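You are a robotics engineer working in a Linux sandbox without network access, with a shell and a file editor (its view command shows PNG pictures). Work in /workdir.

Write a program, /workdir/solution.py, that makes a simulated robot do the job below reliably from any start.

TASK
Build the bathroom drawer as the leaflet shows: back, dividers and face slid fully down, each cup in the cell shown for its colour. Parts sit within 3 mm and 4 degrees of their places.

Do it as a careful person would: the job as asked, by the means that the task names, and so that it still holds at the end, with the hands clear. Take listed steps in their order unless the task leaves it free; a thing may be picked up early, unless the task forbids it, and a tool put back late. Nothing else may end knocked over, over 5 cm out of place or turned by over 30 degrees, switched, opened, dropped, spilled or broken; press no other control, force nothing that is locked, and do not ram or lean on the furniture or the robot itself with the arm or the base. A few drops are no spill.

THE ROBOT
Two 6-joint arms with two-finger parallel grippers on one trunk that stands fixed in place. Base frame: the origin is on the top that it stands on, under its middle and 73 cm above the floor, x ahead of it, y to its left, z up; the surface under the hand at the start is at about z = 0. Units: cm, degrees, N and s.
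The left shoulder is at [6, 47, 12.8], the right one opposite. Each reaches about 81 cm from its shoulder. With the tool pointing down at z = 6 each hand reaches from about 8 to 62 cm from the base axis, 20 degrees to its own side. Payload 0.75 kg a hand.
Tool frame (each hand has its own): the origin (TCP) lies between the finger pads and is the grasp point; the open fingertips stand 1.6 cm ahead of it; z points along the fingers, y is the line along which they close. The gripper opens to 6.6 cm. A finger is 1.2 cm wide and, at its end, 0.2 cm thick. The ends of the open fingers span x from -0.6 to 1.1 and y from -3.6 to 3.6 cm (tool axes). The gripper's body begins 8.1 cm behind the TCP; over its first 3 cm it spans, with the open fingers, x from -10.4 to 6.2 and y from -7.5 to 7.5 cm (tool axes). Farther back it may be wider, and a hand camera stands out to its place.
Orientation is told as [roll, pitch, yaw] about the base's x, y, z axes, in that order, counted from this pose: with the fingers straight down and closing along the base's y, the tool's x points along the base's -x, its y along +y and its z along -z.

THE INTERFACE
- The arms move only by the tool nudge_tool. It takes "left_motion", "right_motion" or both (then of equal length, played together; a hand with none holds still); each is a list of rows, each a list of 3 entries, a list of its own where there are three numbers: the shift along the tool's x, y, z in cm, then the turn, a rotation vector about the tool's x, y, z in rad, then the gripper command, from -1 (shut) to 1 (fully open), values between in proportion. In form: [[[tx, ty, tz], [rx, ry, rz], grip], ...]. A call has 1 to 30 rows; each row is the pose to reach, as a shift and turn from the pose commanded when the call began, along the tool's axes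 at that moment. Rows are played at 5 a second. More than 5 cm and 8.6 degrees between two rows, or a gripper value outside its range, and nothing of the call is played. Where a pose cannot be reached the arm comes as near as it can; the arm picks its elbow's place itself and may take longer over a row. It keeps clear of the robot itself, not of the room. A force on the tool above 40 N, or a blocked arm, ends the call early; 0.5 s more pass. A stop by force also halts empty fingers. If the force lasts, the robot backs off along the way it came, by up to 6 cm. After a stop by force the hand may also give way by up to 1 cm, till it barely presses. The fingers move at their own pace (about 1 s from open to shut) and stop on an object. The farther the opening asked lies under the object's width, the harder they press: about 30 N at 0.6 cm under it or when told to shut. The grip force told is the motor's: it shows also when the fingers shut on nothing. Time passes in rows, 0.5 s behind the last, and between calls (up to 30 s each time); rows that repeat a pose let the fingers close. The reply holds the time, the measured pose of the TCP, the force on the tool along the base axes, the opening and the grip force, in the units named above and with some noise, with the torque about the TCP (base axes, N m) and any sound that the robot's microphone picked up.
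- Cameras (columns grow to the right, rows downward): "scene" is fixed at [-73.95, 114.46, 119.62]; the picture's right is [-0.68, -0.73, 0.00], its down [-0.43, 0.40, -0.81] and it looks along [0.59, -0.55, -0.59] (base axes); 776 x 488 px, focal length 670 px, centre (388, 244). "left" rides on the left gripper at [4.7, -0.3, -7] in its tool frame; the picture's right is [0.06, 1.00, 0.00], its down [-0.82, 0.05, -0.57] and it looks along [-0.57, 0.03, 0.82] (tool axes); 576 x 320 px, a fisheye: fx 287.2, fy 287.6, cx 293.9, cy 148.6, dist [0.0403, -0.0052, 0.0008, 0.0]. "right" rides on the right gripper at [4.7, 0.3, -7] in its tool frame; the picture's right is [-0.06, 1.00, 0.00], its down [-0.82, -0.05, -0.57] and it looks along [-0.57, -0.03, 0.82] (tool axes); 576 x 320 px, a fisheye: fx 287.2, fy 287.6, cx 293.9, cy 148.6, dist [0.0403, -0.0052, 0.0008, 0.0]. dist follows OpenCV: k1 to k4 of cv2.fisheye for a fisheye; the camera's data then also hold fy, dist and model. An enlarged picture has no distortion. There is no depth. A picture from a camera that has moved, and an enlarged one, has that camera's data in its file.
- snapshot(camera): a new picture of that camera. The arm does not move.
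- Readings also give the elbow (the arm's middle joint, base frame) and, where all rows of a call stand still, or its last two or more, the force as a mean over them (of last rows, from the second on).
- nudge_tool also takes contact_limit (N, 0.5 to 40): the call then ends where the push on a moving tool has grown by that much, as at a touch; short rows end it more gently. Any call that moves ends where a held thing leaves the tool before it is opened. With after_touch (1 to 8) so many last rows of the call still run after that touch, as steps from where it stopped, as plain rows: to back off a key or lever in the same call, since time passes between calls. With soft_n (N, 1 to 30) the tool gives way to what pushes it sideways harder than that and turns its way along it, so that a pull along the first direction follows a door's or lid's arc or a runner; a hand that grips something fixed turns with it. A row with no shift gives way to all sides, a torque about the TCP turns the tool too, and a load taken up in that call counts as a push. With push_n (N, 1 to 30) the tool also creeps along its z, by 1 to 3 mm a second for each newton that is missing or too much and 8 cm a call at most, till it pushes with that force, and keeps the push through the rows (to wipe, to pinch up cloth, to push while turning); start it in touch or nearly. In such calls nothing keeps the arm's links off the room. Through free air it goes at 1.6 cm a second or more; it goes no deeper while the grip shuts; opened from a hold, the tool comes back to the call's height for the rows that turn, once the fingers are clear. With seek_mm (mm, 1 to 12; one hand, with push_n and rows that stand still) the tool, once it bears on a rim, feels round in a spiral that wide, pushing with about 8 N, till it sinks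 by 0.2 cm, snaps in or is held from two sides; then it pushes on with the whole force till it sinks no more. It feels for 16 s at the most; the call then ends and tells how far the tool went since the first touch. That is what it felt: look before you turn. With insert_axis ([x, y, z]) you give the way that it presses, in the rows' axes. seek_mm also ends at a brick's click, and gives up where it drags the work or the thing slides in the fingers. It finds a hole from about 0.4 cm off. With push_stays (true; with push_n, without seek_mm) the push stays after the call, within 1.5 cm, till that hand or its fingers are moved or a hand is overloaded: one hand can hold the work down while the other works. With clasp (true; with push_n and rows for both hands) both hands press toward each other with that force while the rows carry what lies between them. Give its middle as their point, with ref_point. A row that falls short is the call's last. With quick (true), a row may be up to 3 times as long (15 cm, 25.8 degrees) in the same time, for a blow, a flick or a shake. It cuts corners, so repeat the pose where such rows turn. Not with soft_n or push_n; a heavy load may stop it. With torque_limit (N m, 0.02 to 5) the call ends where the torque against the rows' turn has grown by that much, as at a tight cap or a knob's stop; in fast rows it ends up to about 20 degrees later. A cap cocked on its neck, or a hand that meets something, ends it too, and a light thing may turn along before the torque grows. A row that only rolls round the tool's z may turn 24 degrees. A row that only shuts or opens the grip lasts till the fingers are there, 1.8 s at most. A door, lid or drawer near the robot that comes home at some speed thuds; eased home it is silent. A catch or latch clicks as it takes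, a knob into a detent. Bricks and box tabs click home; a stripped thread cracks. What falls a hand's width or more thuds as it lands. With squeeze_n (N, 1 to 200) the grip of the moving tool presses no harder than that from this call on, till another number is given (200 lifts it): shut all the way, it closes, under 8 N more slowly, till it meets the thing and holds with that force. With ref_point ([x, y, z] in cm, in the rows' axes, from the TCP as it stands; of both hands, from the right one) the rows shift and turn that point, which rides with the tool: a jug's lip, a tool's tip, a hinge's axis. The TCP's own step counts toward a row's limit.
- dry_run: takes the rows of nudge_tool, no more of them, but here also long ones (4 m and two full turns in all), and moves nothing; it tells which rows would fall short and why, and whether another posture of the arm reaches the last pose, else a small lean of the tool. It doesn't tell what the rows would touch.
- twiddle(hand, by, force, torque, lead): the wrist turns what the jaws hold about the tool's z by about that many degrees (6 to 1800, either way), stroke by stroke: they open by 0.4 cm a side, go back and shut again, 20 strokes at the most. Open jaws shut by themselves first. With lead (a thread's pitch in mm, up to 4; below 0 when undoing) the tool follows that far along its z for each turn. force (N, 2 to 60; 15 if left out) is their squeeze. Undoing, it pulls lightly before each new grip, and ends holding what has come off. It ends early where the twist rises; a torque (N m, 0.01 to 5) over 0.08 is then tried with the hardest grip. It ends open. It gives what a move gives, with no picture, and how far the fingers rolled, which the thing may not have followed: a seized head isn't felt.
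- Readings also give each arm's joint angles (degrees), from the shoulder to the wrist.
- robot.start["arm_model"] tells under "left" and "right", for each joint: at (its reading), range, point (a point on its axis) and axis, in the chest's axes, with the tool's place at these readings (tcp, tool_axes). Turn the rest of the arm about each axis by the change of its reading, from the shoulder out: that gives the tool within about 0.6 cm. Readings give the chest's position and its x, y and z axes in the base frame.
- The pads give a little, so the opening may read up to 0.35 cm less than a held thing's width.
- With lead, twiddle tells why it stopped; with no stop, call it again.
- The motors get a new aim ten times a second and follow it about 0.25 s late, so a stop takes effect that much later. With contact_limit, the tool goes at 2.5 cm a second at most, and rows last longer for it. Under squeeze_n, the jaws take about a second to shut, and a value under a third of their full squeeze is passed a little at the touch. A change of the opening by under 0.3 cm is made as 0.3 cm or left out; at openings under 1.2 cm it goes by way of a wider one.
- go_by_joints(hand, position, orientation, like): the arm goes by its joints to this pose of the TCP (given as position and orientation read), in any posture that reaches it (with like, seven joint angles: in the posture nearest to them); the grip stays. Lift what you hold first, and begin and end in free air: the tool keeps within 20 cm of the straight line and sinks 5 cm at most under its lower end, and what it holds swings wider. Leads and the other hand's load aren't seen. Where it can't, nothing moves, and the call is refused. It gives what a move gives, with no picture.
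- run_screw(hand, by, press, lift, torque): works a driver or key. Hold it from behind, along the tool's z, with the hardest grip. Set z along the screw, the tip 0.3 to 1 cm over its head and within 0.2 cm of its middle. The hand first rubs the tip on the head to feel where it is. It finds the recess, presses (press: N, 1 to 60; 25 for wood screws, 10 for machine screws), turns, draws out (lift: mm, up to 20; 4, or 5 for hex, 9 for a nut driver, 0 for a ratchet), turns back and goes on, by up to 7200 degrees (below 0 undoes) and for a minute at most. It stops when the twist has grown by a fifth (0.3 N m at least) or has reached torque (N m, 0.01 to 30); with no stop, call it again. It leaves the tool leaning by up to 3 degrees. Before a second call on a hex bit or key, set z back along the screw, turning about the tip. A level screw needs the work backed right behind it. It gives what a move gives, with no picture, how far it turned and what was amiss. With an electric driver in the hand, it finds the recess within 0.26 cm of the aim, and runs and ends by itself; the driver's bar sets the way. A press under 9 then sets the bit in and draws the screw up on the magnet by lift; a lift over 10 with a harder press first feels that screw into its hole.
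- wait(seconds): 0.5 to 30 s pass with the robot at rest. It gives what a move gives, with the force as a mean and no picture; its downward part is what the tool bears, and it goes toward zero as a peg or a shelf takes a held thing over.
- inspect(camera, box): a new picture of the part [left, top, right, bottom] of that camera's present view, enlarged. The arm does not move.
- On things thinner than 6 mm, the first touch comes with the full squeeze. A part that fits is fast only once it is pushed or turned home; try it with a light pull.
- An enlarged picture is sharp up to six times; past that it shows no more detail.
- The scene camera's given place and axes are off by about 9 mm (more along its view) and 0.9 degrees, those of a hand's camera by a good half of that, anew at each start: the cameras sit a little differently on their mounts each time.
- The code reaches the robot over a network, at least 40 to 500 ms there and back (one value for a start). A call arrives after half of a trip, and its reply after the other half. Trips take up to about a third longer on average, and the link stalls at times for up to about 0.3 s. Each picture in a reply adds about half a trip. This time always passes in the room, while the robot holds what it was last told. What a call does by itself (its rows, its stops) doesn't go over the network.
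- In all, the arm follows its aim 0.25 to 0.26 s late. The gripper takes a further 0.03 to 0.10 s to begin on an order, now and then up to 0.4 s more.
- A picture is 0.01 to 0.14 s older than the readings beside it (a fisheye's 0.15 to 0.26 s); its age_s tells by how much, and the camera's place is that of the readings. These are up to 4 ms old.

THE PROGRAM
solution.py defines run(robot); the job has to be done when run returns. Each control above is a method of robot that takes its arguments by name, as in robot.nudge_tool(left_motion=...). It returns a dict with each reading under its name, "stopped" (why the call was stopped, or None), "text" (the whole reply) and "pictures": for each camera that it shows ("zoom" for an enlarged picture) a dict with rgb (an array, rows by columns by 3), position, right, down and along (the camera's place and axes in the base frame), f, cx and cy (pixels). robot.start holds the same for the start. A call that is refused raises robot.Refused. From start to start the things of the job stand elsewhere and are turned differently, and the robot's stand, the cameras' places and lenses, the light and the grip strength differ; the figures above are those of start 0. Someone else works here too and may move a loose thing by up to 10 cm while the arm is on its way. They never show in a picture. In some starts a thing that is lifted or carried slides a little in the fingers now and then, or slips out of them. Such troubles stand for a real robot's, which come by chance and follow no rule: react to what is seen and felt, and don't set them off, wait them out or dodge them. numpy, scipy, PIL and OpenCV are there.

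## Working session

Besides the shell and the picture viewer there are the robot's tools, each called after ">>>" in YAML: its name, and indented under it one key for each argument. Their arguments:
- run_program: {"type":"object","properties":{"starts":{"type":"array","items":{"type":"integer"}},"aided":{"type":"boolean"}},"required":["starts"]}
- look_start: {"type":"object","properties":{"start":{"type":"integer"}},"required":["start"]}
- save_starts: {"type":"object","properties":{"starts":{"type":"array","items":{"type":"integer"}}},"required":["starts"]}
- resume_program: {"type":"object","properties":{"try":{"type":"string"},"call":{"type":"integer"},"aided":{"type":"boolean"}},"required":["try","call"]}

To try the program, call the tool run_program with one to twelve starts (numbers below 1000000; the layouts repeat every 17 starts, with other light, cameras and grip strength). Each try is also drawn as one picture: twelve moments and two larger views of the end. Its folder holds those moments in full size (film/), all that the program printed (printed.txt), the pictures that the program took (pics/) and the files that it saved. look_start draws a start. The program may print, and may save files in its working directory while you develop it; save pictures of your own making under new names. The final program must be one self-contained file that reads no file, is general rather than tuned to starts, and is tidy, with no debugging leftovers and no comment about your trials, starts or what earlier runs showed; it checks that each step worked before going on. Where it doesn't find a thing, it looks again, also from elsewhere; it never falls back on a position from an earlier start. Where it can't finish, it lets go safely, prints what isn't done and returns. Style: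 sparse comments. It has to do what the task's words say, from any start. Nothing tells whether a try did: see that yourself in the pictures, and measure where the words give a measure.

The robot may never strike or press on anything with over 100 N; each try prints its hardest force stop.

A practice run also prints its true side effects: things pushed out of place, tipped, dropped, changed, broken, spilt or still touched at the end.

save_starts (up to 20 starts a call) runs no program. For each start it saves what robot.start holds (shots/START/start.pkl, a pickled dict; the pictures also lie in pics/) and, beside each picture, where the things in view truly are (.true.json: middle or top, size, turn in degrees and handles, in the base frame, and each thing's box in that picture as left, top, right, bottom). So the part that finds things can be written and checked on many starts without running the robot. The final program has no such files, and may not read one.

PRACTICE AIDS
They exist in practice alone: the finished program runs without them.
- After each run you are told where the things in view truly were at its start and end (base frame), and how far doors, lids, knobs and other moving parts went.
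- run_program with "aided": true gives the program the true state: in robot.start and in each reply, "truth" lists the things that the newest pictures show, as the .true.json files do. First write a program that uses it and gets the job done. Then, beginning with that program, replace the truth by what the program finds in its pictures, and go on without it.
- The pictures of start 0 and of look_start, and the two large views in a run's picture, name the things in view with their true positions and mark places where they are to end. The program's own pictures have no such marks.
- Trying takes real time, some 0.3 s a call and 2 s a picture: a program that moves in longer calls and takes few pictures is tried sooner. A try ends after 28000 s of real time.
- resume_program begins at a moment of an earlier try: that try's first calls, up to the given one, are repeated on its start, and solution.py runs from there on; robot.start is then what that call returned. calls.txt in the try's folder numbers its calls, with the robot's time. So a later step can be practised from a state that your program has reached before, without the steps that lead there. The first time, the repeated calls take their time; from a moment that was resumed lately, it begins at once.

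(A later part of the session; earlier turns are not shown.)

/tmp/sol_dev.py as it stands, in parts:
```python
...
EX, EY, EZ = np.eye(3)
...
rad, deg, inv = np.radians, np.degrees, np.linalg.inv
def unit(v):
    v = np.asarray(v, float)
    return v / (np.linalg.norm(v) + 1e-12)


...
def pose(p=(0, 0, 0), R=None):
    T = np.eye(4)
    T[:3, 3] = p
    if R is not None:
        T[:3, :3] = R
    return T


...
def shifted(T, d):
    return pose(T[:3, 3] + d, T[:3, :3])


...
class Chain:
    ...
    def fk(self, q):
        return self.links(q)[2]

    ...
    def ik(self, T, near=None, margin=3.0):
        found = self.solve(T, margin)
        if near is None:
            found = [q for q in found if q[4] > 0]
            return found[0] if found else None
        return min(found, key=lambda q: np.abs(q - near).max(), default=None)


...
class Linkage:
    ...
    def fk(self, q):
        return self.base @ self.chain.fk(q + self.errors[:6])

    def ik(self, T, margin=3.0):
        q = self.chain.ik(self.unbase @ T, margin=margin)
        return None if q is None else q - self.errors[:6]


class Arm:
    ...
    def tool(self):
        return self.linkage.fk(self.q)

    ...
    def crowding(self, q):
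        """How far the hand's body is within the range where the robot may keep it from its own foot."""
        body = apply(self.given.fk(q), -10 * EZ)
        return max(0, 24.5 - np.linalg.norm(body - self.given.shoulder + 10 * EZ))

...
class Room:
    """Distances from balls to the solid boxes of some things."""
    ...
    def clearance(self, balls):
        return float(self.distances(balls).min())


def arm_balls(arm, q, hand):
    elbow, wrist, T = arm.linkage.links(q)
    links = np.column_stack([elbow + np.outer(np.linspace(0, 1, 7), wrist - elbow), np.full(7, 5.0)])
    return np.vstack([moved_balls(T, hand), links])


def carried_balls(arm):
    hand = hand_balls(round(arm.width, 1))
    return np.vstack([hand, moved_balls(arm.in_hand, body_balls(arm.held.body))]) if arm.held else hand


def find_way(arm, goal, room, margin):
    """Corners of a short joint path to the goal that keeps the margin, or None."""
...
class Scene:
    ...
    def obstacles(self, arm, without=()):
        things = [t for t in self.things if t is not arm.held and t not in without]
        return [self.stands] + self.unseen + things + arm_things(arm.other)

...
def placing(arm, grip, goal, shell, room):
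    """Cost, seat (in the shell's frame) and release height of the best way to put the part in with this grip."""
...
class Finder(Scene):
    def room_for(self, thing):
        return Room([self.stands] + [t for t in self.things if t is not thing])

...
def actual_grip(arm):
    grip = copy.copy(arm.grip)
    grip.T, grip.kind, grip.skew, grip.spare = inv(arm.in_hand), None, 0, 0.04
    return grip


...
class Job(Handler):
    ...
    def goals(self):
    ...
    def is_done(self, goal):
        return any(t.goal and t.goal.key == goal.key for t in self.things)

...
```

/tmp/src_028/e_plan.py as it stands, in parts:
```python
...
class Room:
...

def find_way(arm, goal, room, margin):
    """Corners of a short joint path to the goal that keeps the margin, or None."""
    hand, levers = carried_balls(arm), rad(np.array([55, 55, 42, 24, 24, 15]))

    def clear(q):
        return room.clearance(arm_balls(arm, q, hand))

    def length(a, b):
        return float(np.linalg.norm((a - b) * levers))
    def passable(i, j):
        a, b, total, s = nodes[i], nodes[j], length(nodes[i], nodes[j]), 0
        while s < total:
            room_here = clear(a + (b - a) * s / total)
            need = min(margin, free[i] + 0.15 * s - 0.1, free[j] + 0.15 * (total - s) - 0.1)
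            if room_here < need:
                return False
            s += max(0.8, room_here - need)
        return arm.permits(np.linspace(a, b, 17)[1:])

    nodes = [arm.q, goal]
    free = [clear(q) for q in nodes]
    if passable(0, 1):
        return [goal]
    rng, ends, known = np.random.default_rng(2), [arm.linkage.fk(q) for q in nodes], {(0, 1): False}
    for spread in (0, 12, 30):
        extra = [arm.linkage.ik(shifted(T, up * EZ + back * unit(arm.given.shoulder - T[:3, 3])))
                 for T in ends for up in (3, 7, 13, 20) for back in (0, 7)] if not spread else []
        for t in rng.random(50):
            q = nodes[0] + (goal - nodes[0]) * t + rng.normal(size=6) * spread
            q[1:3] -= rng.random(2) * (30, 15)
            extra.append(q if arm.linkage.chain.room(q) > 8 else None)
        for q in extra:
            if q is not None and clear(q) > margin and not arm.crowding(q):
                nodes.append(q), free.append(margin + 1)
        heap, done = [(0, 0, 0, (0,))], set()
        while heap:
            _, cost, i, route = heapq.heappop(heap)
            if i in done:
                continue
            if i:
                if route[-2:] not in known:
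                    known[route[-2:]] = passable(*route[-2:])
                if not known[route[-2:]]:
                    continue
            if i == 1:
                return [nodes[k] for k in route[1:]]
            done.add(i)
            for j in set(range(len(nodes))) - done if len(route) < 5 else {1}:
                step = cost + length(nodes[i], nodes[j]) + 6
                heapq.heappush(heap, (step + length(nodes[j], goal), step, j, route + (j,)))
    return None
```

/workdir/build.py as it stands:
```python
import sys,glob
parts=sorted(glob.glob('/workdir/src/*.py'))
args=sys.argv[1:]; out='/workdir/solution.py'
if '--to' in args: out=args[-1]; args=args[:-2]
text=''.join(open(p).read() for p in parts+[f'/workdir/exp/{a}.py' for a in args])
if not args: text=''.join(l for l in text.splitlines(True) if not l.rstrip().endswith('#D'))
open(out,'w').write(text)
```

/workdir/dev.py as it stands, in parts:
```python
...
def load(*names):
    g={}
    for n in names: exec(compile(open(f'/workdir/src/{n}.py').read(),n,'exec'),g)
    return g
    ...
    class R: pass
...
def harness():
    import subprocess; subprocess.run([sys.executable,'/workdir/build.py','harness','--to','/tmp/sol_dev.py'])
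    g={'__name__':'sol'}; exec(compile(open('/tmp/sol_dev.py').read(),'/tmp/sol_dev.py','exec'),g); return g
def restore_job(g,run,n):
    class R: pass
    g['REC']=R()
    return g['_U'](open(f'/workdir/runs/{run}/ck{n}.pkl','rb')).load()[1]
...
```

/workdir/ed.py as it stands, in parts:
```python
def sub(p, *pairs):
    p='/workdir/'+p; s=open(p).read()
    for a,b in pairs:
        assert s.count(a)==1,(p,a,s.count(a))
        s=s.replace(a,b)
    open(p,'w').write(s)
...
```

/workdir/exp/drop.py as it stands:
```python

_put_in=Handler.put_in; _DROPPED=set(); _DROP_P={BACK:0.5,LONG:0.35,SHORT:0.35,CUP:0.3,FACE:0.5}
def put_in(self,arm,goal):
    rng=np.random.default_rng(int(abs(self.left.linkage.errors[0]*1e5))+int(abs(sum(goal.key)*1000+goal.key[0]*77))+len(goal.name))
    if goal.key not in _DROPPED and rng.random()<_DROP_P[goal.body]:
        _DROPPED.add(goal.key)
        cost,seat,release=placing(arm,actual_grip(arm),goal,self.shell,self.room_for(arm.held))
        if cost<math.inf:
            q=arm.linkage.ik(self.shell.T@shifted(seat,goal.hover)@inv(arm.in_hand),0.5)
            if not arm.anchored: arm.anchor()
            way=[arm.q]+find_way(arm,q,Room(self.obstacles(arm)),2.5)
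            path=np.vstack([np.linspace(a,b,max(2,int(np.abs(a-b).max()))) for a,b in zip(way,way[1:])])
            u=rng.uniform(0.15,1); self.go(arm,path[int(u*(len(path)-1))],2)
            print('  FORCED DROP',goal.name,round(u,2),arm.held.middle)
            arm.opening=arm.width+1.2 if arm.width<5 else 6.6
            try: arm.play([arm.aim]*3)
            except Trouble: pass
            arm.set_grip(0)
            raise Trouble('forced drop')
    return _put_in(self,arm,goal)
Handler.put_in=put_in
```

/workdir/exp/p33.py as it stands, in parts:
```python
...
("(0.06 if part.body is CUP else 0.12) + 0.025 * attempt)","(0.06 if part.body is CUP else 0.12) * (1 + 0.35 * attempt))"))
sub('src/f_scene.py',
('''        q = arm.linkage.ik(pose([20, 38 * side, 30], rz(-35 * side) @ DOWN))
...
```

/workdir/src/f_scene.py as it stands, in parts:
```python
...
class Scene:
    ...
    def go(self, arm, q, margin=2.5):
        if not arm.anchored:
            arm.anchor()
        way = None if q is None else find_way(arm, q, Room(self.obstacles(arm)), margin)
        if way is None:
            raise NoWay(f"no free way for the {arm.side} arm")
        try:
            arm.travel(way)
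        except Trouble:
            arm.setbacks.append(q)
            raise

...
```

>>> run_program:
  starts: [1,3,5,6,9,12]

```text
start 1: the program ran to its end; ended at 3493 s after 1260 calls; force stops 0; side effects: none; picture: runs/030_start1/film.png
truly, at the start (base frame, cm): drawer shell middle [30.1, 4.5, 4.7], turned -11.0 degrees; drawer back middle [31.5, -24.8, 4.4], turned 0.0 degrees; long divider middle [31.5, -16.0, 3.5], turned 0.0 degrees; long divider middle [31.5, -20.3, 3.5], turned 0.0 degrees; short divider middle [33.5, 23.0, 3.5], turned 0.0 degrees; short divider middle [33.5, 27.0, 3.5], turned 0.0 degrees; short divider middle [33.5, 31.0, 3.5], turned 0.0 degrees; square cup middle [19.6, 42.9, 4.3], turned 88.0 degrees; square cup middle [35.3, 38.5, 4.3], turned -90.0 degrees; square cup middle [42.9, 38.5, 4.3], turned -90.0 degrees; square cup middle [17.0, 24.5, 4.3], turned 39.0 degrees; bathroom drawer face middle [31.6, -41.3, 2.0], turned -10.0 degrees; leaflet middle [56.8, 42.0, 13.3], turned -90.0 degrees; drawer kit board middle [31.5, 4.0, 1.4], turned -90.0 degrees
truly, at the end (base frame, cm): drawer shell middle [30.2, 4.4, 4.7], turned -11.0 degrees; drawer back middle [31.9, 13.4, 5.0], turned -11.0 degrees; long divider middle [29.6, 1.3, 4.1], turned 169.0 degrees; long divider middle [30.8, 7.3, 4.1], turned -11.0 degrees; short divider middle [36.1, 3.1, 4.1], turned -101.0 degrees; short divider middle [30.2, 4.3, 4.1], turned 79.0 degrees; short divider middle [24.2, 5.4, 4.1], turned 79.0 degrees; square cup middle [32.0, -2.2, 4.9], turned -102.0 degrees; square cup middle [39.1, 2.5, 4.9], turned -101.0 degrees; square cup middle [28.4, 10.8, 4.9], turned -14.0 degrees; square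 cup middle [21.3, 6.0, 4.9], turned -13.0 degrees; bathroom drawer face middle [27.9, -7.5, 6.0], turned -11.0 degrees; leaflet middle [56.8, 42.0, 13.3], turned -90.0 degrees
TROUBLE forced drop | DROPPED long divider [39.72  1.38 21.25] | TROUBLE forced drop | DROPPED short divider [33.92 15.26 15.99] | TROUBLE forced drop | The drawer is built. | calls 1260 pics 277 t 3493.4 real 5310 cpu 1752

start 3: the program ran to its end; ended at 2793 s after 1042 calls; force stops 0; side effects: none; picture: runs/030_start3/film.png
truly, at the start (base frame, cm): drawer shell middle [25.5, -2.8, 4.7], turned 164.0 degrees; drawer back middle [31.5, -34.8, 4.4], turned 0.0 degrees; long divider middle [31.5, -26.0, 3.5], turned 0.0 degrees; long divider middle [31.5, -30.3, 3.5], turned 0.0 degrees; short divider middle [33.5, 13.0, 3.5], turned 0.0 degrees; short divider middle [33.5, 17.0, 3.5], turned 0.0 degrees; short divider middle [33.5, 21.0, 3.5], turned 0.0 degrees; square cup middle [17.3, 17.0, 4.3], turned -6.0 degrees; square cup middle [18.4, 38.9, 2.5], turned -18.0 degrees; square cup middle [42.9, 28.5, 4.3], turned -90.0 degrees; square cup middle [27.7, 28.5, 4.3], turned -90.0 degrees; bathroom drawer face middle [34.5, -44.4, 6.0], turned 0.0 degrees; leaflet middle [56.8, 32.0, 13.3], turned -90.0 degrees; drawer kit board middle [31.5, -6.0, 1.4], turned -90.0 degrees
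truly, at the end (base frame, cm): drawer shell middle [25.5, -2.7, 4.7], turned 164.0 degrees; drawer back middle [23.0, -11.5, 5.0], turned -16.0 degrees; long divider middle [26.4, 0.3, 4.1], turned -16.0 degrees; long divider middle [24.8, -5.5, 4.1], turned 164.0 degrees; short divider middle [25.5, -2.6, 4.1], turned 74.0 degrees; short divider middle [31.4, -4.3, 4.1], turned -106.0 degrees; short divider middle [19.8, -1.0, 4.1], turned -106.0 degrees; square cup middle [34.2, -5.1, 4.9], turned 164.0 degrees; square cup middle [17.0, -0.3, 4.9], turned -106.0 degrees; square cup middle [26.7, -9.1, 4.9], turned -106.0 degrees; square cup middle [24.3, 4.0, 4.9], turned 74.0 degrees; bathroom drawer face middle [28.9, 8.9, 6.0], turned 164.0 degrees; leaflet middle [56.8, 32.0, 13.3], turned -90.0 degrees; drawer kit board middle [31.5, -6.0, 1.4], turned -90.0 degrees
TROUBLE forced drop | DROPPED back [ 30.61 -21.9   16.02] | TROUBLE forced drop | DROPPED long divider [ 30.2  -16.2   15.31] | TROUBLE forced drop | The drawer is built. | calls 1042 pics 220 t 2792.4 real 3947 cpu 741

start 5: the program ran to its end; ended at 2106 s after 684 calls; force stops 0; side effects: none; picture: runs/030_start5/film.png
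truly, at the start (base frame, cm): drawer shell middle [36.2, 7.9, 4.7], turned -4.0 degrees; drawer back middle [31.5, -24.8, 4.4], turned 0.0 degrees; long divider middle [31.5, -16.0, 3.5], turned 0.0 degrees; long divider middle [31.5, -20.3, 3.5], turned 0.0 degrees; short divider middle [33.5, 23.0, 3.5], turned 0.0 degrees; short divider middle [33.5, 27.0, 3.5], turned 0.0 degrees; short divider middle [33.5, 31.0, 3.5], turned 0.0 degrees; square cup middle [13.9, 31.4, 3.7], turned -81.0 degrees; square cup middle [14.6, 22.6, 3.9], turned -20.0 degrees; square cup middle [42.9, 38.5, 4.3], turned -90.0 degrees; square cup middle [33.5, 37.7, 4.3], turned -157.0 degrees; bathroom drawer face middle [31.5, -31.3, 6.0], turned 0.0 degrees; leaflet middle [56.8, 42.0, 13.3], turned -90.0 degrees; drawer kit board middle [31.5, 4.0, 1.4], turned -90.0 degrees
truly, at the end (base frame, cm): drawer shell middle [36.2, 7.8, 4.7], turned -4.0 degrees; drawer back middle [36.9, 17.0, 5.0], turned -4.0 degrees; long divider middle [36.1, 4.7, 4.1], turned -4.0 degrees; long divider middle [36.5, 10.8, 4.1], turned -4.0 degrees; short divider middle [34.3, 21.5, 3.0], turned 4.0 degrees; short divider middle [36.3, 7.8, 4.1], turned 86.0 degrees; short divider middle [4.8, 9.9, 0.3], turned 139.0 degrees; square cup middle [13.8, 31.4, 3.7], turned -81.0 degrees; square cup middle [14.5, 22.6, 3.9], turned -19.0 degrees; square cup middle [42.9, 38.5, 4.3], turned -90.0 degrees; square cup middle [33.5, 37.7, 4.3], turned -157.0 degrees; bathroom drawer face middle [31.5, -31.3, 6.0], turned 0.0 degrees; leaflet middle [56.8, 42.0, 13.3], turned -90.0 degrees
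TROUBLE forced drop | DROPPED short divider [35.1  19.32 13.83] | TROUBLE forced drop | DROPPED short divider [35.16 27.17 16.24] | TROUBLE the short divider is not in the fingers | Not done: short divider, short divider, teal cup, teal cup, white cup, white cup, face (the short divider does not show in the hand) | calls 684 pics 147 t 2105.9 real 3084 cpu 671

start 6: the program ran to its end; ended at 1346 s after 496 calls; force stops 0; side effects: none; picture: runs/030_start6/film.png
truly, at the start (base frame, cm): drawer shell middle [36.5, -8.9, 4.7], turned -95.0 degrees; drawer back middle [31.5, -34.8, 4.4], turned 0.0 degrees; long divider middle [31.5, -26.0, 3.5], turned 0.0 degrees; long divider middle [31.5, -30.3, 3.5], turned 0.0 degrees; short divider middle [33.5, 13.0, 3.5], turned 0.0 degrees; short divider middle [33.5, 17.0, 3.5], turned 0.0 degrees; short divider middle [33.5, 21.0, 3.5], turned 0.0 degrees; square cup middle [18.4, 7.4, 4.3], turned 14.0 degrees; square cup middle [11.8, 17.1, 2.5], turned 14.0 degrees; square cup middle [42.9, 28.5, 4.3], turned -90.0 degrees; square cup middle [20.4, 30.5, 4.3], turned 12.0 degrees; bathroom drawer face middle [31.5, -41.3, 6.0], turned 0.0 degrees; drawer kit board middle [31.5, -6.0, 1.4], turned -90.0 degrees; leaflet middle [56.8, 32.0, 13.3], turned -90.0 degrees
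truly, at the end (base frame, cm): drawer shell middle [36.4, -8.9, 4.7], turned -95.0 degrees; drawer back middle [45.6, -9.8, 5.0], turned -95.0 degrees; long divider middle [39.4, -9.3, 4.1], turned 85.0 degrees; long divider middle [33.4, -8.7, 4.1], turned -95.0 degrees; short divider middle [35.7, 8.3, 1.5], turned -7.0 degrees; short divider middle [36.4, -9.0, 4.1], turned 175.0 degrees; short divider middle [37.0, -2.9, 4.1], turned -5.0 degrees; square cup middle [18.4, 7.4, 4.3], turned 14.0 degrees; square cup middle [11.8, 17.1, 2.5], turned 14.0 degrees; square cup middle [42.9, 28.5, 4.3], turned -90.0 degrees; square cup middle [20.4, 30.5, 4.3], turned 12.0 degrees; bathroom drawer face middle [31.5, -41.3, 6.0], turned 0.0 degrees; drawer kit board middle [31.5, -6.0, 1.4], turned -90.0 degrees
TROUBLE forced drop | DROPPED short divider [35.39  7.87 14.1 ] | TROUBLE no free way for the right arm | TROUBLE no free way for the right arm | TROUBLE no free way for the right arm | Not done: short divider, teal cup, teal cup, white cup, white cup, face (no free way for the right arm) | calls 496 pics 108 t 1345.8 real 1896 cpu 299

start 9: the program ran to its end; ended at 2039 s after 854 calls; force stops 0; side effects: none; picture: runs/030_start9/film.png
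truly, at the start (base frame, cm): drawer shell middle [22.6, 3.4, 4.7], turned 118.0 degrees; drawer back middle [31.5, -24.8, 4.4], turned 0.0 degrees; long divider middle [31.5, -16.0, 3.5], turned 0.0 degrees; long divider middle [31.5, -20.3, 3.5], turned 0.0 degrees; short divider middle [33.5, 23.0, 3.5], turned 0.0 degrees; short divider middle [33.5, 27.0, 3.5], turned 0.0 degrees; short divider middle [33.5, 31.0, 3.5], turned 0.0 degrees; square cup middle [18.2, 38.5, 4.3], turned -138.0 degrees; square cup middle [17.4, 27.7, 4.3], turned -129.0 degrees; square cup middle [35.4, 40.9, 4.3], turned -64.0 degrees; square cup middle [27.7, 38.5, 4.3], turned -90.0 degrees; bathroom drawer face middle [27.1, -34.5, 6.0], turned 2.0 degrees; leaflet middle [56.8, 42.0, 13.3], turned -90.0 degrees
truly, at the end (base frame, cm): drawer shell middle [22.7, 3.4, 4.7], turned 118.0 degrees; drawer back middle [14.6, -1.0, 5.0], turned -62.0 degrees; long divider middle [20.1, 2.0, 4.1], turned 118.0 degrees; long divider middle [25.4, 4.9, 4.1], turned 118.0 degrees; short divider middle [22.7, 3.5, 4.1], turned -152.0 degrees; short divider middle [25.6, -1.9, 4.1], turned -151.0 degrees; short divider middle [19.8, 8.8, 4.1], turned -151.0 degrees; square cup middle [27.0, -4.4, 4.9], turned 29.0 degrees; square cup middle [18.9, -1.9, 4.9], turned 28.0 degrees; square cup middle [18.4, 11.2, 4.9], turned -151.0 degrees; square cup middle [26.5, 9.1, 4.9], turned -61.0 degrees; bathroom drawer face middle [33.4, 9.2, 6.0], turned 118.0 degrees; leaflet middle [56.8, 42.0, 13.3], turned -90.0 degrees
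TROUBLE forced drop | DROPPED back [19.18 -0.97 19.46] | TROUBLE forced drop | DROPPED cup [36.71 34.82 16.62] | The drawer is built. | calls 854 pics 189 t 2039.0 real 3121 cpu 496

start 12: the program ran to its end; ended at 2825 s after 1174 calls; force stops 0; side effects: none; picture: runs/030_start12/film.png
truly, at the start (base frame, cm): drawer shell middle [25.4, -6.7, 4.7], turned -86.0 degrees; drawer back middle [31.3, -34.3, 4.4], turned 0.0 degrees; long divider middle [31.3, -25.5, 3.5], turned 0.0 degrees; long divider middle [31.3, -29.8, 3.5], turned 0.0 degrees; short divider middle [33.3, 13.5, 3.5], turned 0.0 degrees; short divider middle [33.3, 17.5, 3.5], turned 0.0 degrees; short divider middle [33.4, 21.5, 3.5], turned 0.0 degrees; square cup middle [18.3, 38.6, 2.5], turned 73.0 degrees; square cup middle [17.9, 19.2, 4.3], turned -114.0 degrees; square cup middle [34.8, 26.5, 4.3], turned -17.0 degrees; square cup middle [27.6, 29.0, 4.3], turned -90.0 degrees; bathroom drawer face middle [31.3, -40.7, 6.0], turned 0.0 degrees; drawer kit board middle [31.3, -5.5, 1.4], turned -90.0 degrees; leaflet middle [56.8, 32.0, 13.3], turned -90.0 degrees
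truly, at the end (base frame, cm): drawer shell middle [25.2, -6.8, 4.7], turned -86.0 degrees; drawer back middle [34.4, -6.2, 5.0], turned -86.0 degrees; long divider middle [22.1, -7.0, 4.1], turned 94.0 degrees; long divider middle [28.2, -6.6, 4.1], turned 94.0 degrees; short divider middle [25.2, -6.8, 4.1], turned -176.0 degrees; short divider middle [25.6, -12.8, 4.1], turned 4.0 degrees; short divider middle [24.7, -0.8, 4.1], turned 4.0 degrees; square cup middle [19.4, -10.2, 4.9], turned 3.0 degrees; square cup middle [30.9, -3.3, 4.9], turned 5.0 degrees; square cup middle [25.7, -15.8, 4.9], turned 3.0 degrees; square cup middle [24.4, 2.1, 4.9], turned 4.0 degrees; bathroom drawer face middle [13.1, -7.7, 6.0], turned -86.0 degrees; leaflet middle [56.8, 32.0, 13.3], turned -90.0 degrees
TROUBLE forced drop | DROPPED long divider [ 31.63 -14.09  13.92] | TROUBLE the long divider does not slide down | TROUBLE no free way for the left arm | TROUBLE the long divider does not slide down | The drawer is built. | calls 1174 pics 266 t 2824.7 real 4263 cpu 769
```

```bash
cd /workdir && for s in 1 3 5 6 9 12; do echo "=== $s"; awk '/FORCED DROP/{p=1} /== call/&&!/again/{p=0} p' runs/030_start$s/log.txt | grep -E "FORCED|seek|maybe|own|TROUBLE|^(back|long|short|teal|white|face)" | grep -v "forced drop" | cut -c1-130 | head -60; done
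```

```text
=== 1
  FORCED DROP long divider 0.35 [39.67  1.43 20.81]
  seek long divider [39.7  1.4  3. ] 3
  maybe 0.85 [51.8  5.8  0.5] [ 0.    1.   -0.01]
  maybe 0.62 [26.5 -3.7  3.5] [-0.   -0.08 -1.  ]
  maybe 0.57 [27.5  1.5  7.7] [ 0.27  0.02 -0.96]
  maybe 0.47 [50.5 16.5  8.8] [-0.58 -0.5  -0.64]
  own 0.88 False [51.8  5.8  0.3] [-0.    1.   -0.01]
  own 0.92 False [ 31.3 -20.3   3.5] [0.   0.01 1.  ]
long divider 6.8 [('right', [4.4, 0.0, 3.6], 24), ('left', [-4.4, 0.0, 3.6], 24)] 
  FORCED DROP short divider 0.38 [33.95 15.27 15.97]
  seek short divider [33.9 15.3  3. ] 3
  maybe 0.73 [32.5 15.9  8.1] [-0.58 -0.04  0.81]
  maybe 0.52 [17.8  2.5 10.6] [0.05 0.93 0.36]
  own 0.91 False [32.6 15.9  8.1] [-0.58 -0.04  0.82]
  own 0.87 False [33.3 27.   3.5] [-0. -0.  1.]
short divider 0.0 [('left', [0.0, 0.0, 3.6], 0)] 
  FORCED DROP teal cup 0.52 [33.8  23.7  18.28]
  seek cup [33.9 23.6  3. ] 3
  maybe 0.92 [29.8 39.6  4.4] [ 0.01 -0.    1.  ]
  maybe 0.82 [36.1 28.2  4.5] [-0.38  0.92  0.07]
  own 0.95 False [29.8 39.6  4.3] [-0. -0.  1.]
  seek teal cup [30.   4.5  4.7] 3
  maybe 0.43 [19.7  1.3  4. ] [-1.    0.02 -0.03]
  own 0.27 True [20.2  0.6  4.1] [-1.   -0.03  0.01]
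  seek teal cup [30.   4.5  4.7] 3
  maybe 0.44 [19.9  1.   4. ] [-0.98 -0.16 -0.13]
  own 0.15 False [20.5  0.7  4.1] [-0.05 -0.03  1.  ]
  seek teal cup [36  0  2] 3
  maybe 0.47 [50.5  9.6  4.5] [-0.46  0.38  0.8 ]
  own 0.03 False [49.9  9.9  4.5] [-0.55  0.71 -0.44]
  seek teal cup [20  0  2] 3
  maybe 0.48 [30.4 -0.5  8.6] [-0.79  0.59 -0.17]
  own 0.12 False [30.1 -1.2  8.5] [-0.71  0.7  -0.12]
  seek teal cup [36 22  2] 3
  maybe 0.84 [36.1 28.1  4.6] [-0.37  0.93  0.04]
  own 0.82 False [36.1 28.1  4.4] [-0.38  0.92  0.05]
  own 0.78 False [36.1 28.1  4.5] [-0.36  0.93  0.05]
teal cup 7.0 [('left', [0.0, 0.6, 1.6], 110), ('right', [0.2, 0.0, 5.9], 12)] 
  FORCED DROP white cup 0.21 [35.09 34.85 15.95]
  seek cup [35.3 34.7  3. ] 3
  maybe 0.87 [37.8 30.7  4.9] [-0.94  0.23  0.25]
  own 0.8 False [37.8 30.7  4.8] [-0.94  0.21  0.26]
  own 0.92 False [37.7 30.8  4.9] [-0.94  0.22  0.26]
white cup 4.1 [('left', [-0.7, 0.0, 5.7], 36)] 
  FORCED DROP face 0.64 [ 33.28 -23.45  17.1 ]
  seek face [ 33.3 -23.3   3. ] 3
  maybe 0.86 [ 30.2 -20.    3.5] [-0.06  0.93  0.36]
  own 0.93 False [ 30.1 -20.    3.5] [-0.06  0.93  0.36]
  own 0.89 False [ 30.2 -20.    3.5] [-0.06  0.93  0.35]
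face 3.3 [('right', [2.0, -0.8, 9.0], 0, 'sk7')] 
=== 3
  FORCED DROP back 0.53 [ 30.54 -22.04  15.9 ]
  seek back [ 30.6 -21.9   3. ] 3
  maybe 0.75 [ 30.7 -23.8   8.5] [-0.3  -0.08  0.95]
  maybe 0.55 [ 45.7 -34.1   7.4] [-0.49  0.72 -0.49]
  own 0.93 False [ 30.7 -23.8   8.5] [-0.3  -0.08  0.95]
  own 0.77 False [ 30.6 -23.7   8.5] [-0.3  -0.06  0.95]
back 0.0 [('right', [0.0, 0.0, 5.5], 0)] 
  FORCED DROP long divider 0.53 [ 30.14 -16.43  15.21]
  seek long divider [ 30.2 -16.2   3. ] 3
  maybe 0.82 [ 31.9 -18.1   7.1] [0.44 0.89 0.14]
  maybe 0.64 [ 26.5 -20.8   8.6] [ 0.05  0.54 -0.84]
  own 0.89 False [ 31.8 -18.1   7.1] [0.44 0.89 0.13]
  own 0.9 False [ 31.8 -30.4   3.5] [-0.  0.  1.]
long divider 0.4 [('right', [1.6, 0.0, 3.6], 0)] 
  FORCED DROP long divider 0.83 [28.89 -3.33 16.84]
  seek long divider [29.  -3.2  3. ] 3
  maybe 0.8 [26.1 -3.5  5.8] [-0.26 -0.92  0.29]
  maybe 0.48 [16.1  7.6 11.3] [0.06 0.91 0.41]
  maybe 0.45 [19.3 -9.3  3.5] [-0.03 -0.08 -1.  ]
  own 0.92 False [26.1 -3.5  5.8] [-0.26 -0.92  0.29]
  own 0.85 False [26.  -3.5  5.8] [-0.26 -0.92  0.29]
long divider 8.9 [('left', [-3.0, -1.4, 2.2], 90), ('right', [4.4, 0.0, 3.6], 0)] 
  FORCED DROP short divider 0.89 [32.61 -2.84 13.89]
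  own 0.16 False [32.4 -4.7  3.6] [ 0.   -0.01 -1.  ]
  seek short divider [31.8 -4.4  3. ] 3
  maybe 0.85 [33.5 -4.9  7.8] [0.03 0.87 0.5 ]
  maybe 0.54 [24.3 -7.4  8.7] [-0.12  0.86  0.5 ]
  own 0.85 False [33.4 -5.   7.8] [0.03 0.87 0.5 ]
  own 0.92 False [33.5 -4.9  7.8] [0.03 0.87 0.5 ]
short divider 8.8 [('right', [-4.7, 0.0, 4.6], 12, 'sk21')] 
  FORCED DROP teal cup 0.2 [30.08 22.68 17.67]
  seek cup [30.1 22.5  3. ] 3
  maybe 0.82 [34.9 27.4  3.8] [-1.    0.    0.03]
  own 0.95 False [34.8 27.4  3.7] [-1.   -0.    0.02]
  own 0.7 False [35.  27.2  3.7] [-1.   -0.02  0.03]
teal cup 6.9 [('left', [-0.4, 0.0, 2.9], 135), ('right', [0.0, 0.2, 6.5], 12)] 
=== 5
  FORCED DROP short divider 0.28 [35.07 19.44 13.8 ]
  seek short divider [35.1 19.3  3. ] 3
  maybe 0.81 [34.4 22.2  3.1] [-0.03  0.95  0.32]
  maybe 0.43 [34.6 26.2  5.3] [ 0.03  0.77 -0.64]
  own 0.87 False [34.4 22.1  3.1] [-0.03  0.94  0.33]
  own 0.91 False [33.6 27.5  3.5] [-0. -0.  1.]
short divider 0.0 [('left', [0.0, 0.0, 3.6], 0)] 
  FORCED DROP short divider 0.16 [35.11 27.28 16.19]
  seek short divider [35.2 27.2  3. ] 3
  maybe 0.87 [34.4 29.7  3.1] [ 0. -1.  0.]
  maybe 0.61 [28.7 27.9  3.1] [ 0. -1. -0.]
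  maybe 0.48 [35.8 25.5  2.6] [-0.    0.98 -0.19]
  maybe 0.44 [34.  33.6  5.1] [-0.    0.58 -0.81]
  own 0.31 True [34.4 29.8  3.1] [-0. -1. -0.]
  own 0.47 False [28.7 28.   3.1] [ 0.01 -1.   -0.  ]
  own 0.35 False [35.5 25.2  2.7] [-0.03  0.98  0.19]
  own 0.27 False [34.2 33.7  4.9] [ 0.01  0.58 -0.82]
  seek short divider [35.2 27.2  3. ] 3
  maybe 0.89 [34.4 29.7  3.1] [ 0.   -1.   -0.01]
  maybe 0.59 [28.7 27.9  3.1] [ 0.   -1.   -0.01]
  maybe 0.5 [33.1 34.1  3.1] [0.   1.   0.01]
  own 0.66 True [34.4 29.8  3.1] [ 0.   -1.   -0.01]
  own 0.54 False [28.6 28.   3. ] [ 0.02 -1.   -0.  ]
  own 0.58 False [28.7 27.9  3.1] [ 0.01 -1.   -0.  ]
short divider 10.3 [('left', [-6.5, -1.4, 2.2], 90), ('right', [4.7, 0.0, 3.6], 12)] 
  TROUBLE the short divider is not in the fingers
  own 0.57 False [28.8 28.1  3. ] [ 0.01 -1.    0.01]
short divider 10.4 [('left', [1.3, -1.4, 2.2], 90), ('right', [-4.7, 0.0, 3.6], 12)] 
  TROUBLE the short divider is not in the fingers
short divider 6.5 [('left', [1.2, -1.5, 2.2], 91), ('right', [-4.7, 0.0, 3.6], 12)] 
  TROUBLE the short divider is not in the fingers
short divider 6.4 [('left', [1.2, -1.5, 2.3], 91), ('right', [-4.7, 0.0, 3.6], 12)] 
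  TROUBLE the short divider is not in the fingers
short divider 6.5 [('left', [1.1, -1.5, 2.2], 90), ('right', [-4.7, 0.0, 3.6], 12)] 
  TROUBLE the short divider is not in the fingers
short divider 6.5 [('left', [1.1, -1.5, 2.3], 90), ('right', [-4.7, 0.0, 3.6], 12)] 
  TROUBLE the short divider is not in the fingers
short divider 6.5 [('left', [1.2, -1.5, 2.2], 90), ('right', [-4.7, 0.0, 3.6], 12)] 
  TROUBLE the short divider is not in the fingers
short divider 6.5 [('left', [1.2, -1.6, 2.3], 91), ('right', [-4.7, 0.0, 3.6], 12)] 
  TROUBLE the short divider is not in the fingers
short divider 6.7 [('left', [1.1, -1.6, 2.2], 91), ('right', [-4.7, 0.0, 3.6], 12)] 
  TROUBLE the left arm was stopped: stopped in row 16 (left hand): the held thing left the tool; the commanded pose is now the mea
  seek short divider [22.  -6.4  3. ] 3
  seek short divider [22.  -6.4  3. ] 3
  maybe 0.6 [28.6  6.3  8.7] [-0.68  0.41  0.61]
  own 0.15 False [28.1  7.   8.1] [ 0.67  0.38 -0.64]
  seek short divider [20  0  2] 3
  maybe 0.56 [34.  14.8  9.1] [ 0.09  0.42 -0.9 ]
  own 0.12 False [34.  14.4  8.8] [-0.03  0.36  0.93]
  seek short divider [36  0  2] 3
  maybe 0.81 [40.6  2.2  7.6] [-0.3  -0.95 -0.04]
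  maybe 0.44 [41.5  7.4  6.3] [-0.24  0.96  0.14]
  own 0.53 True [40.5  2.2  7.6] [-0.3  -0.95 -0.03]
  own 0.63 False [41.5  8.1  6. ] [ 0.29  0.96 -0.02]
  own 0.64 False [41.7  8.   5.9] [ 0.3   0.95 -0.05]
short divider 10.1 [('left', [4.7, 1.4, 2.2], 90), ('right', [-4.7, 0.0, 3.6], 12)] 
  TROUBLE the short divider is not in the fingers
short divider 5.8 [('left', [5.7, 1.3, 2.4], 88), ('right', [-4.7, 0.0, 3.6], 12)] 
  TROUBLE the short divider does not show in the hand
=== 6
  FORCED DROP short divider 0.3 [35.47  7.98 14.08]
  seek short divider [35.4  7.9  3. ] 3
  maybe 0.77 [35.3  7.9  3.5] [0.   0.01 1.  ]
  maybe 0.43 [41.2 23.  12. ] [-0.47  0.72 -0.52]
  own 0.89 False [35.4  8.   3.5] [-0.   -0.01  1.  ]
  own 0.88 False [33.4 21.2  3.4] [ 0.   -0.01  1.  ]
short divider 1.9 [('left', [0.0, 0.0, 3.6], 12)] 
=== 9
  FORCED DROP back 0.86 [19.25 -1.12 19.39]
  seek back [19.2 -1.   3. ] 3
  maybe 0.79 [18.5 -0.4  2.3] [-0.   -1.   -0.01]
  maybe 0.44 [15.  -1.5  4.6] [-0.    0.76 -0.65]
  own 0.55 False [18.4 -0.4  2.3] [ 0.   -1.   -0.02]
  own 0.71 False [18.5 -0.4  2.3] [-0.01 -1.    0.  ]
back 10.3 [('left', [-4.0, -1.2, 3.2], 90), ('right', [4.0, 0.0, 5.5], 0)] 
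  FORCED DROP white cup 0.17 [36.64 34.88 16.54]
  seek cup [36.7 34.8  3. ] 3
  maybe 0.94 [36.4 34.8  4.3] [-0.  0.  1.]
  maybe 0.55 [20.6 47.   3. ] [-0.34  0.13 -0.93]
  maybe 0.45 [39.7 31.3  4.1] [-0.02  0.06  1.  ]
  own 0.99 False [36.4 34.9  4.3] [-0. -0.  1.]
  own 0.9 False [36.6 34.8  4.3] [0. 0. 1.]
white cup 0.9 [('left', [0.0, 0.0, 6.0], 0)] 
=== 12
  FORCED DROP long divider 0.6 [ 31.59 -14.25  13.91]
  seek long divider [ 31.6 -14.1   3. ] 3
  maybe 0.79 [ 32.2 -11.9   7.1] [-0.35  0.85  0.39]
  maybe 0.62 [48.1  0.8  7. ] [-0.52 -0.83 -0.2 ]
  own 0.88 False [ 32.2 -12.    7.1] [-0.35  0.86  0.38]
  own 0.91 False [ 31.5 -29.7   3.4] [ 0. -0.  1.]
long divider 1.8 [('right', [4.4, 0.0, 3.6], 0)] 
  TROUBLE the long divider does not slide down
long divider 10.0 [('right', [5.1, 0.1, 0.5], 20), ('left', [-1.6, 0.0, 0.9], 180), ('right', [4.4, 0.0, 3.6], 0)] 
  TROUBLE no free way for the left arm
long divider 5.2 [('left', [-1.7, -0.0, 0.8], 180), ('right', [4.4, 0.0, 3.6], 0)] 
  TROUBLE the long divider does not slide down
long divider 10.0 [('right', [4.6, 0.1, 2.0], 16), ('left', [-1.6, 0.0, 0.9], 180), ('right', [-7.8, 0.0, 3.6], 12)] 
  TROUBLE no free way for the left arm
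long divider 5.3 [('left', [-1.8, 0.0, 0.9], 180), ('right', [7.8, 0.0, 3.6], 12)] 
  FORCED DROP long divider 0.64 [26.49 -4.91 16.62]
  seek long divider [26.5 -4.9  3. ] 3
  maybe 0.77 [25.  -6.8  5.3] [0.2  0.92 0.34]
  maybe 0.6 [ 20.2 -14.9   8.7] [-0.39 -0.13 -0.91]
  maybe 0.57 [ 22.8 -19.2   9.8] [-0.48  0.    0.88]
  own 0.88 False [25.  -6.8  5.3] [0.2  0.92 0.35]
  own 0.88 False [25.  -6.7  5.3] [0.2  0.92 0.35]
long divider 9.0 [('left', [4.4, 1.4, 2.2], 90), ('right', [-3.0, 0.0, 3.6], 12)] 
  FORCED DROP short divider 0.61 [30.58  6.44 15.31]
  seek short divider [30.6  6.4  3. ] 3
  maybe 0.82 [31.1 11.   1.5] [ 0.   -1.   -0.01]
  maybe 0.71 [36.1 13.5  4.1] [0.01 0.4  0.92]
  maybe 0.47 [25.3  8.9  1.6] [ 0.01 -1.    0.01]
  own 0.68 True [31.2 10.9  1.5] [ 0.   -1.   -0.01]
  own 0.33 False [37.4 13.2  3.9] [-0.    0.45 -0.89]
  own 0.56 False [25.2  9.9  1.4] [-0. -1. -0.]
  own 0.89 False [33.4 21.7  3.5] [0.   0.01 1.  ]
short divider 2.1 [('left', [-4.7, 0.0, 3.6], 12)] 
```

```bash
cd /workdir && awk '/FORCED DROP/{p=1} p' runs/030_start6/log.txt | grep -v "settle\|seek\|maybe" | cut -c1-170 | tail -62 | awk '!seen[$0]++' | head -50
```

```text
  own 0.89 False [35.4  8.   3.5] [-0.   -0.01  1.  ]
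  #45 refit short divider 0.88 0.59
  own 0.88 False [33.4 21.2  3.4] [ 0.   -0.01  1.  ]
short divider 1.9 [('left', [0.0, 0.0, 3.6], 12)] 
  #46 refit short divider 0.70
  gripped 0.5 0.6 [1.2 1.0 -1.1mm -0.1 0.3 0.1d] [ 1.6 -0.2  0.9]
  #47 measure 0.72 0.84 0.53 (+0.05) 0.72 shell [0.3 0.2 -0.0mm -0.0 0.0 0.1d] slid [-1.0 -0.4 -0.6mm -0.5 -0.1 -0.1d] at [-2.5 -0.1 88.9mm -0.2 0.0 -0.1d]
  #48 measure 0.75 0.87 0.56 (+0.05) 0.73 shell [0.2 -0.0 -0.0mm -0.0 0.0 0.0d] slid [-0.7 -0.1 0.0mm 0.5 0.2 0.1d] at [0.1 -0.4 68.7mm 0.3 -0.3 -0.2d]
  #49 measure 0.76 0.87 0.58 (+0.05) 0.72 shell [0.1 -0.1 -0.0mm -0.0 0.0 0.0d] slid [-0.2 0.0 0.1mm 0.1 -0.1 0.0d] at [0.2 -0.6 66.0mm 0.1 -0.1 -0.1d]
  #50 measure 0.76 0.87 0.58 (+0.05) 0.72 shell [-0.1 0.1 -0.0mm -0.0 0.0 -0.0d] slid [0.3 0.1 -0.0mm 0.0 0.1 0.1d] at [-0.3 1.0 57.6mm 0.2 0.1 0.2d]
  GATE 6.4 0 5.75 5.78 [-0.6 -0.1  0.1]
  #51 measure 0.72 0.87 0.55 (+0.05) 0.70 shell [-0.1 -0.1 -0.0mm -0.0 0.0 0.1d] slid [0.0 -0.0 0.3mm 0.2 0.0 0.0d] at [0.8 -0.2 25.0mm 0.2 -0.2 0.0d]
  #52 measure 0.74 0.90 0.59 (+0.05) 0.73 shell [0.3 -0.2 -0.0mm 0.0 0.0 0.0d] slid [-1.8 0.4 -0.6mm -0.0 -0.2 -0.2d] at [-1.2 -0.1 14.0mm -0.1 0.3 0.1d]
  GATE 2.2 0 1.36 1.44 [ 2.  -2.3  0.9]
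  #53 measure 0.80 0.93 0.67 (+0.05) 0.74 shell [-0.0 0.2 -0.0mm -0.0 0.0 -0.0d] slid [-0.9 -0.5 -0.5mm -0.2 -0.0 0.1d] at [-2.0 -0.4 3.7mm -0.2 0.1 -0.1d]
  DOWN 0 0 0.36 0.39 [-0.3 -1.2  1.8]
  #54 seated 0.88 0.05 [-0.1 -0.2 0.3mm 0.4 0.1 0.2d]
== call 447 t=1204.2 short divider
  #55 refit short divider 0.88 0.65
  own 0.88 False [35.3  8.   3.5] [ 0.   -0.01  1.  ]
short divider 12.2 [('left', [6.5, 0.0, 3.6], 12), ('right', [-6.5, 0.0, 4.6], 0)] 
  #56 refit short divider 0.85
  gripped 0.5 0.6 [1.6 0.8 0.6mm -0.4 0.3 -0.1d] [0.1 1.4 0.4]
  #57 measure 0.76 0.77 0.73 (+0.06) 0.12 shell [0.0 -0.0 0.0mm -0.0 0.0 0.0d] slid [-0.1 0.3 0.4mm -1.1 0.3 -0.4d]
  gripped 0.49 0.6 [0.4 0.3 0.5mm -0.1 0.0 0.1d] [ 0.7 -0.8 -0.1]
  TROUBLE no free way for the right arm
== call 480 t=1306.9 again
short divider 3.7 [('right', [-6.6, -0.0, 4.5], 0)] 
== call 481 t=1309.1 again
== call 482 t=1311.2 again
== call 483 t=1313.3 again
== call 484 t=1315.5 again
== call 485 t=1317.6 again
== call 486 t=1320.0 again
== call 487 t=1322.1 again
== call 488 t=1324.3 again
== call 489 t=1326.4 again
== call 490 t=1328.5 again
== call 491 t=1330.6 again
Not done: short divider, teal cup, teal cup, white cup, white cup, face (no free way for the right arm)
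calls 496 pics 108 t 1345.8 real 1896 cpu 299
```

```bash
cd /workdir && awk '/FORCED DROP/{p++} p==1' runs/030_start12/log.txt | grep -v "settle\|seek\|maybe" | cut -c1-20,95-190 | grep -E "GATE|DOWN|TROUBLE|== |long div" | head -30
```

```text
  TROUBLE forced dro
== call 167 t=411.8 
  DROPPED long divid
  #16 refit long div
  #17 refit long div
long divider 1.8 [('
  #18 refit long div
  GATE 6.4 0 5.74 5.
  GATE 5.8 0 4.9 4.9
  DOWN 0 0 2.87 4.32
  DOWN 1 0 2.84 4.27
  DOWN 2 0 2.81 4.19
  DOWN 3 0 2.72 3.9 
  TROUBLE the long d
== call 261 t=648.1 
long divider 10.0 [([4.4, 0.0, 3.6], 0)] 
  TROUBLE no free wa
== call 286 t=718.6 
long divider 5.2 [('
  GATE 6.4 0 5.5 5.5
  GATE 5.8 0 4.89 4.
  DOWN 0 0 2.69 3.85
  DOWN 1 0 2.6 3.63 
  DOWN 2 0 2.45 3.53
  DOWN 3 0 2.19 2.88
  TROUBLE the long d
== call 355 t=887.6 
long divider 10.0 [([-7.8, 0.0, 3.6], 12)] 
  TROUBLE no free wa
== call 382 t=966.3 
```

```bash
cd /workdir && cat > /tmp/t.py <<'EOF'
import sys; sys.path.insert(0,'/workdir')
from dev import *
g=harness(); globals().update({k:v for k,v in g.items() if k!='__name__'})
job=restore_job(g,'030_start6',480); R=job.right; L=job.left
print(L.q,L.tool[:3,3],R.q,R.tool[:3,3],R.held.middle)
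goal=[x for x in job.goals() if not job.is_done(x)][0]
cost,seat,release=placing(R,actual_grip(R),goal,job.shell,job.room_for(R.held))
hover=job.shell.T@shifted(seat,goal.hover)@inv(R.in_hand); q=R.linkage.ik(hover,0.5); print(cost,q, goal.key)
for o in job.obstacles(R):
    rm=Room([o]); a,b=(rm.clearance(arm_balls(R,x,carried_balls(R))) for x in (R.q,q))
    if min(a,b)<4: print(o.name,o.middle,a,b)
print(R.crowding(R.q),R.crowding(q))
R.permits=lambda *a:True
print(find_way(R,q,Room(job.obstacles(R)),2.5))
start,log,X=pickle.load(open('/workdir/runs/030_start6/rec.pkl','rb'))
print([ (c[0]) for c in log[-40:]])
EOF
python /tmp/t.py
```

```text
[ 82.192  28.16   60.081 -66.5    91.225  93.515] [30.363  0.412 29.913] [ 82.358  27.26   99.056 -94.396  69.184 -57.125] [31.511 -0.771 15.918] [34.608  0.375 22.059]
3.730679612482273 [41.594 25.239 69.102 -1.092 84.869 49.182] (6.05, 9.975, 0.6)
 [30.  0. 40.] 3.3199567794799805 10.608175277709961
back [45.398 -9.583  5.001] 11.298348426818848 2.429456949234009
shell [36.288 -8.738  4.701] 4.510597229003906 2.429456949234009
 [22.686 -0.492 35.343] 1.470692753791809 11.003140449523926
0 0
None
['nudge_tool', 'nudge_tool', 'nudge_tool', 'nudge_tool', 'nudge_tool', 'nudge_tool', 'nudge_tool', 'nudge_tool', 'nudge_tool', 'wait', 'inspect', 'wait', 'inspect', 'nudge_tool', 'nudge_tool', 'nudge_tool', 'nudge_tool', 'nudge_tool', 'nudge_tool', 'nudge_tool', 'nudge_tool', 'nudge_tool', 'nudge_tool', 'nudge_tool', 'wait', 'wait', 'wait', 'wait', 'wait', 'wait', 'wait', 'wait', 'wait', 'wait', 'wait', 'wait', 'nudge_tool', 'nudge_tool', 'nudge_tool', 'nudge_tool']
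```

```bash
cd /workdir && cat > /tmp/e.py <<'EOF'
import sys; sys.path.insert(0,'/workdir')
from ed import *
sub('src/e_plan.py',
('def find_way(arm, goal, room, margin):','def find_way(arm, goal, room, margin, rng):'),
('''            need = min(margin, free[i] + 0.15 * s - 0.1, free[j] + 0.15 * (total - s) - 0.1)
''','''            need = min(margin, free[i] + slope * s - 0.1, free[j] + slope * (total - s) - 0.1)
'''),
('''    nodes = [arm.q, goal]
    free = [clear(q) for q in nodes]
    if passable(0, 1):
        return [goal]
    rng, ends, known = np.random.default_rng(2), [arm.linkage.fk(q) for q in nodes], {(0, 1): False}
    for spread in (0, 12, 30):
        extra = [arm.linkage.ik(shifted(T, up * EZ + back * unit(arm.given.shoulder - T[:3, 3])))
                 for T in ends for up in (3, 7, 13, 20) for back in (0, 7)] if not spread else []
        for t in rng.random(50):
''','''    nodes, slope = [arm.q, goal], 0.15
    free = [clear(q) for q in nodes]
    if passable(0, 1):
        return [goal]
    ends, known = [arm.linkage.fk(q) for q in nodes], {(0, 1, slope): False}
    above = [shifted(T, up * EZ + back * unit(arm.given.shoulder - T[:3, 3]))
             for T in ends for up in (3, 7, 13, 20) for back in (0, 7)]
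    beside = [T @ pose(step * axis) for T in ends for step in (-9, -5, 5) for axis in (EX, EY, EZ)]
    for poses, spread, slope in (above, 0, slope), (beside, 12, slope), ([], 30, slope), ([], 20, 0.03):
        extra = [arm.linkage.ik(T) for T in poses]
        for t in rng.random(50):
'''),
('''                if route[-2:] not in known:
                    known[route[-2:]] = passable(*route[-2:])
                if not known[route[-2:]]:
                    continue
''','''                leg = *route[-2:], slope
                if leg not in known:
                    known[leg] = passable(*route[-2:])
                if not known[leg]:
                    continue
'''))
sub('src/f_scene.py',('find_way(arm, q, Room(self.obstacles(arm)), margin)','find_way(arm, q, Room(self.obstacles(arm)), margin, self.rng)'))
sub('exp/drop.py',('find_way(arm,q,Room(self.obstacles(arm)),2.5)','(find_way(arm,q,Room(self.obstacles(arm)),2.5,self.rng) or [arm.q+0.1])'))
EOF
python /tmp/e.py; cat >> /tmp/t.py <<'EOF'
EOF
sed -i 's/print(find_way(R,q,Room(job.obstacles(R)),2.5))/t0=time.time(); print(find_way(R,q,Room(job.obstacles(R)),2.5,job.rng),time.time()-t0); L.permits=R.permits; qp=L.linkage.ik(pose([20,38,30],rz(-35)@DOWN)); print(Room(job.obstacles(L)).clearance(arm_balls(L,L.q,carried_balls(L))),find_way(L,qp,Room(job.obstacles(L)),3,job.rng),time.time()-t0)/; /^start,log/d; /^print(\[ (c/d' /tmp/t.py; python /tmp/t.py | tail -3; grep -rn "find_way" exp/*.py | grep -v "^exp/drop" | head
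```

```text
0 0
[array([ 69.462,  14.412, 108.99 , -78.585, 110.966, -62.339]), array([  40.846,   12.649,  137.241, -123.302,   99.359,  -13.733]), array([45.043, 17.619, 69.836, -8.987, 83.542, 40.187]), array([41.594, 25.239, 69.102, -1.092, 84.869, 49.182])] 0.47330689430236816
1.625488519668579 [array([ 80.585,   7.276,  33.322, -53.259,  98.072,  79.695]), array([ 30.974, -34.354, 106.91 ,   2.733, 106.895,  -4.597])] 0.529404878616333
```

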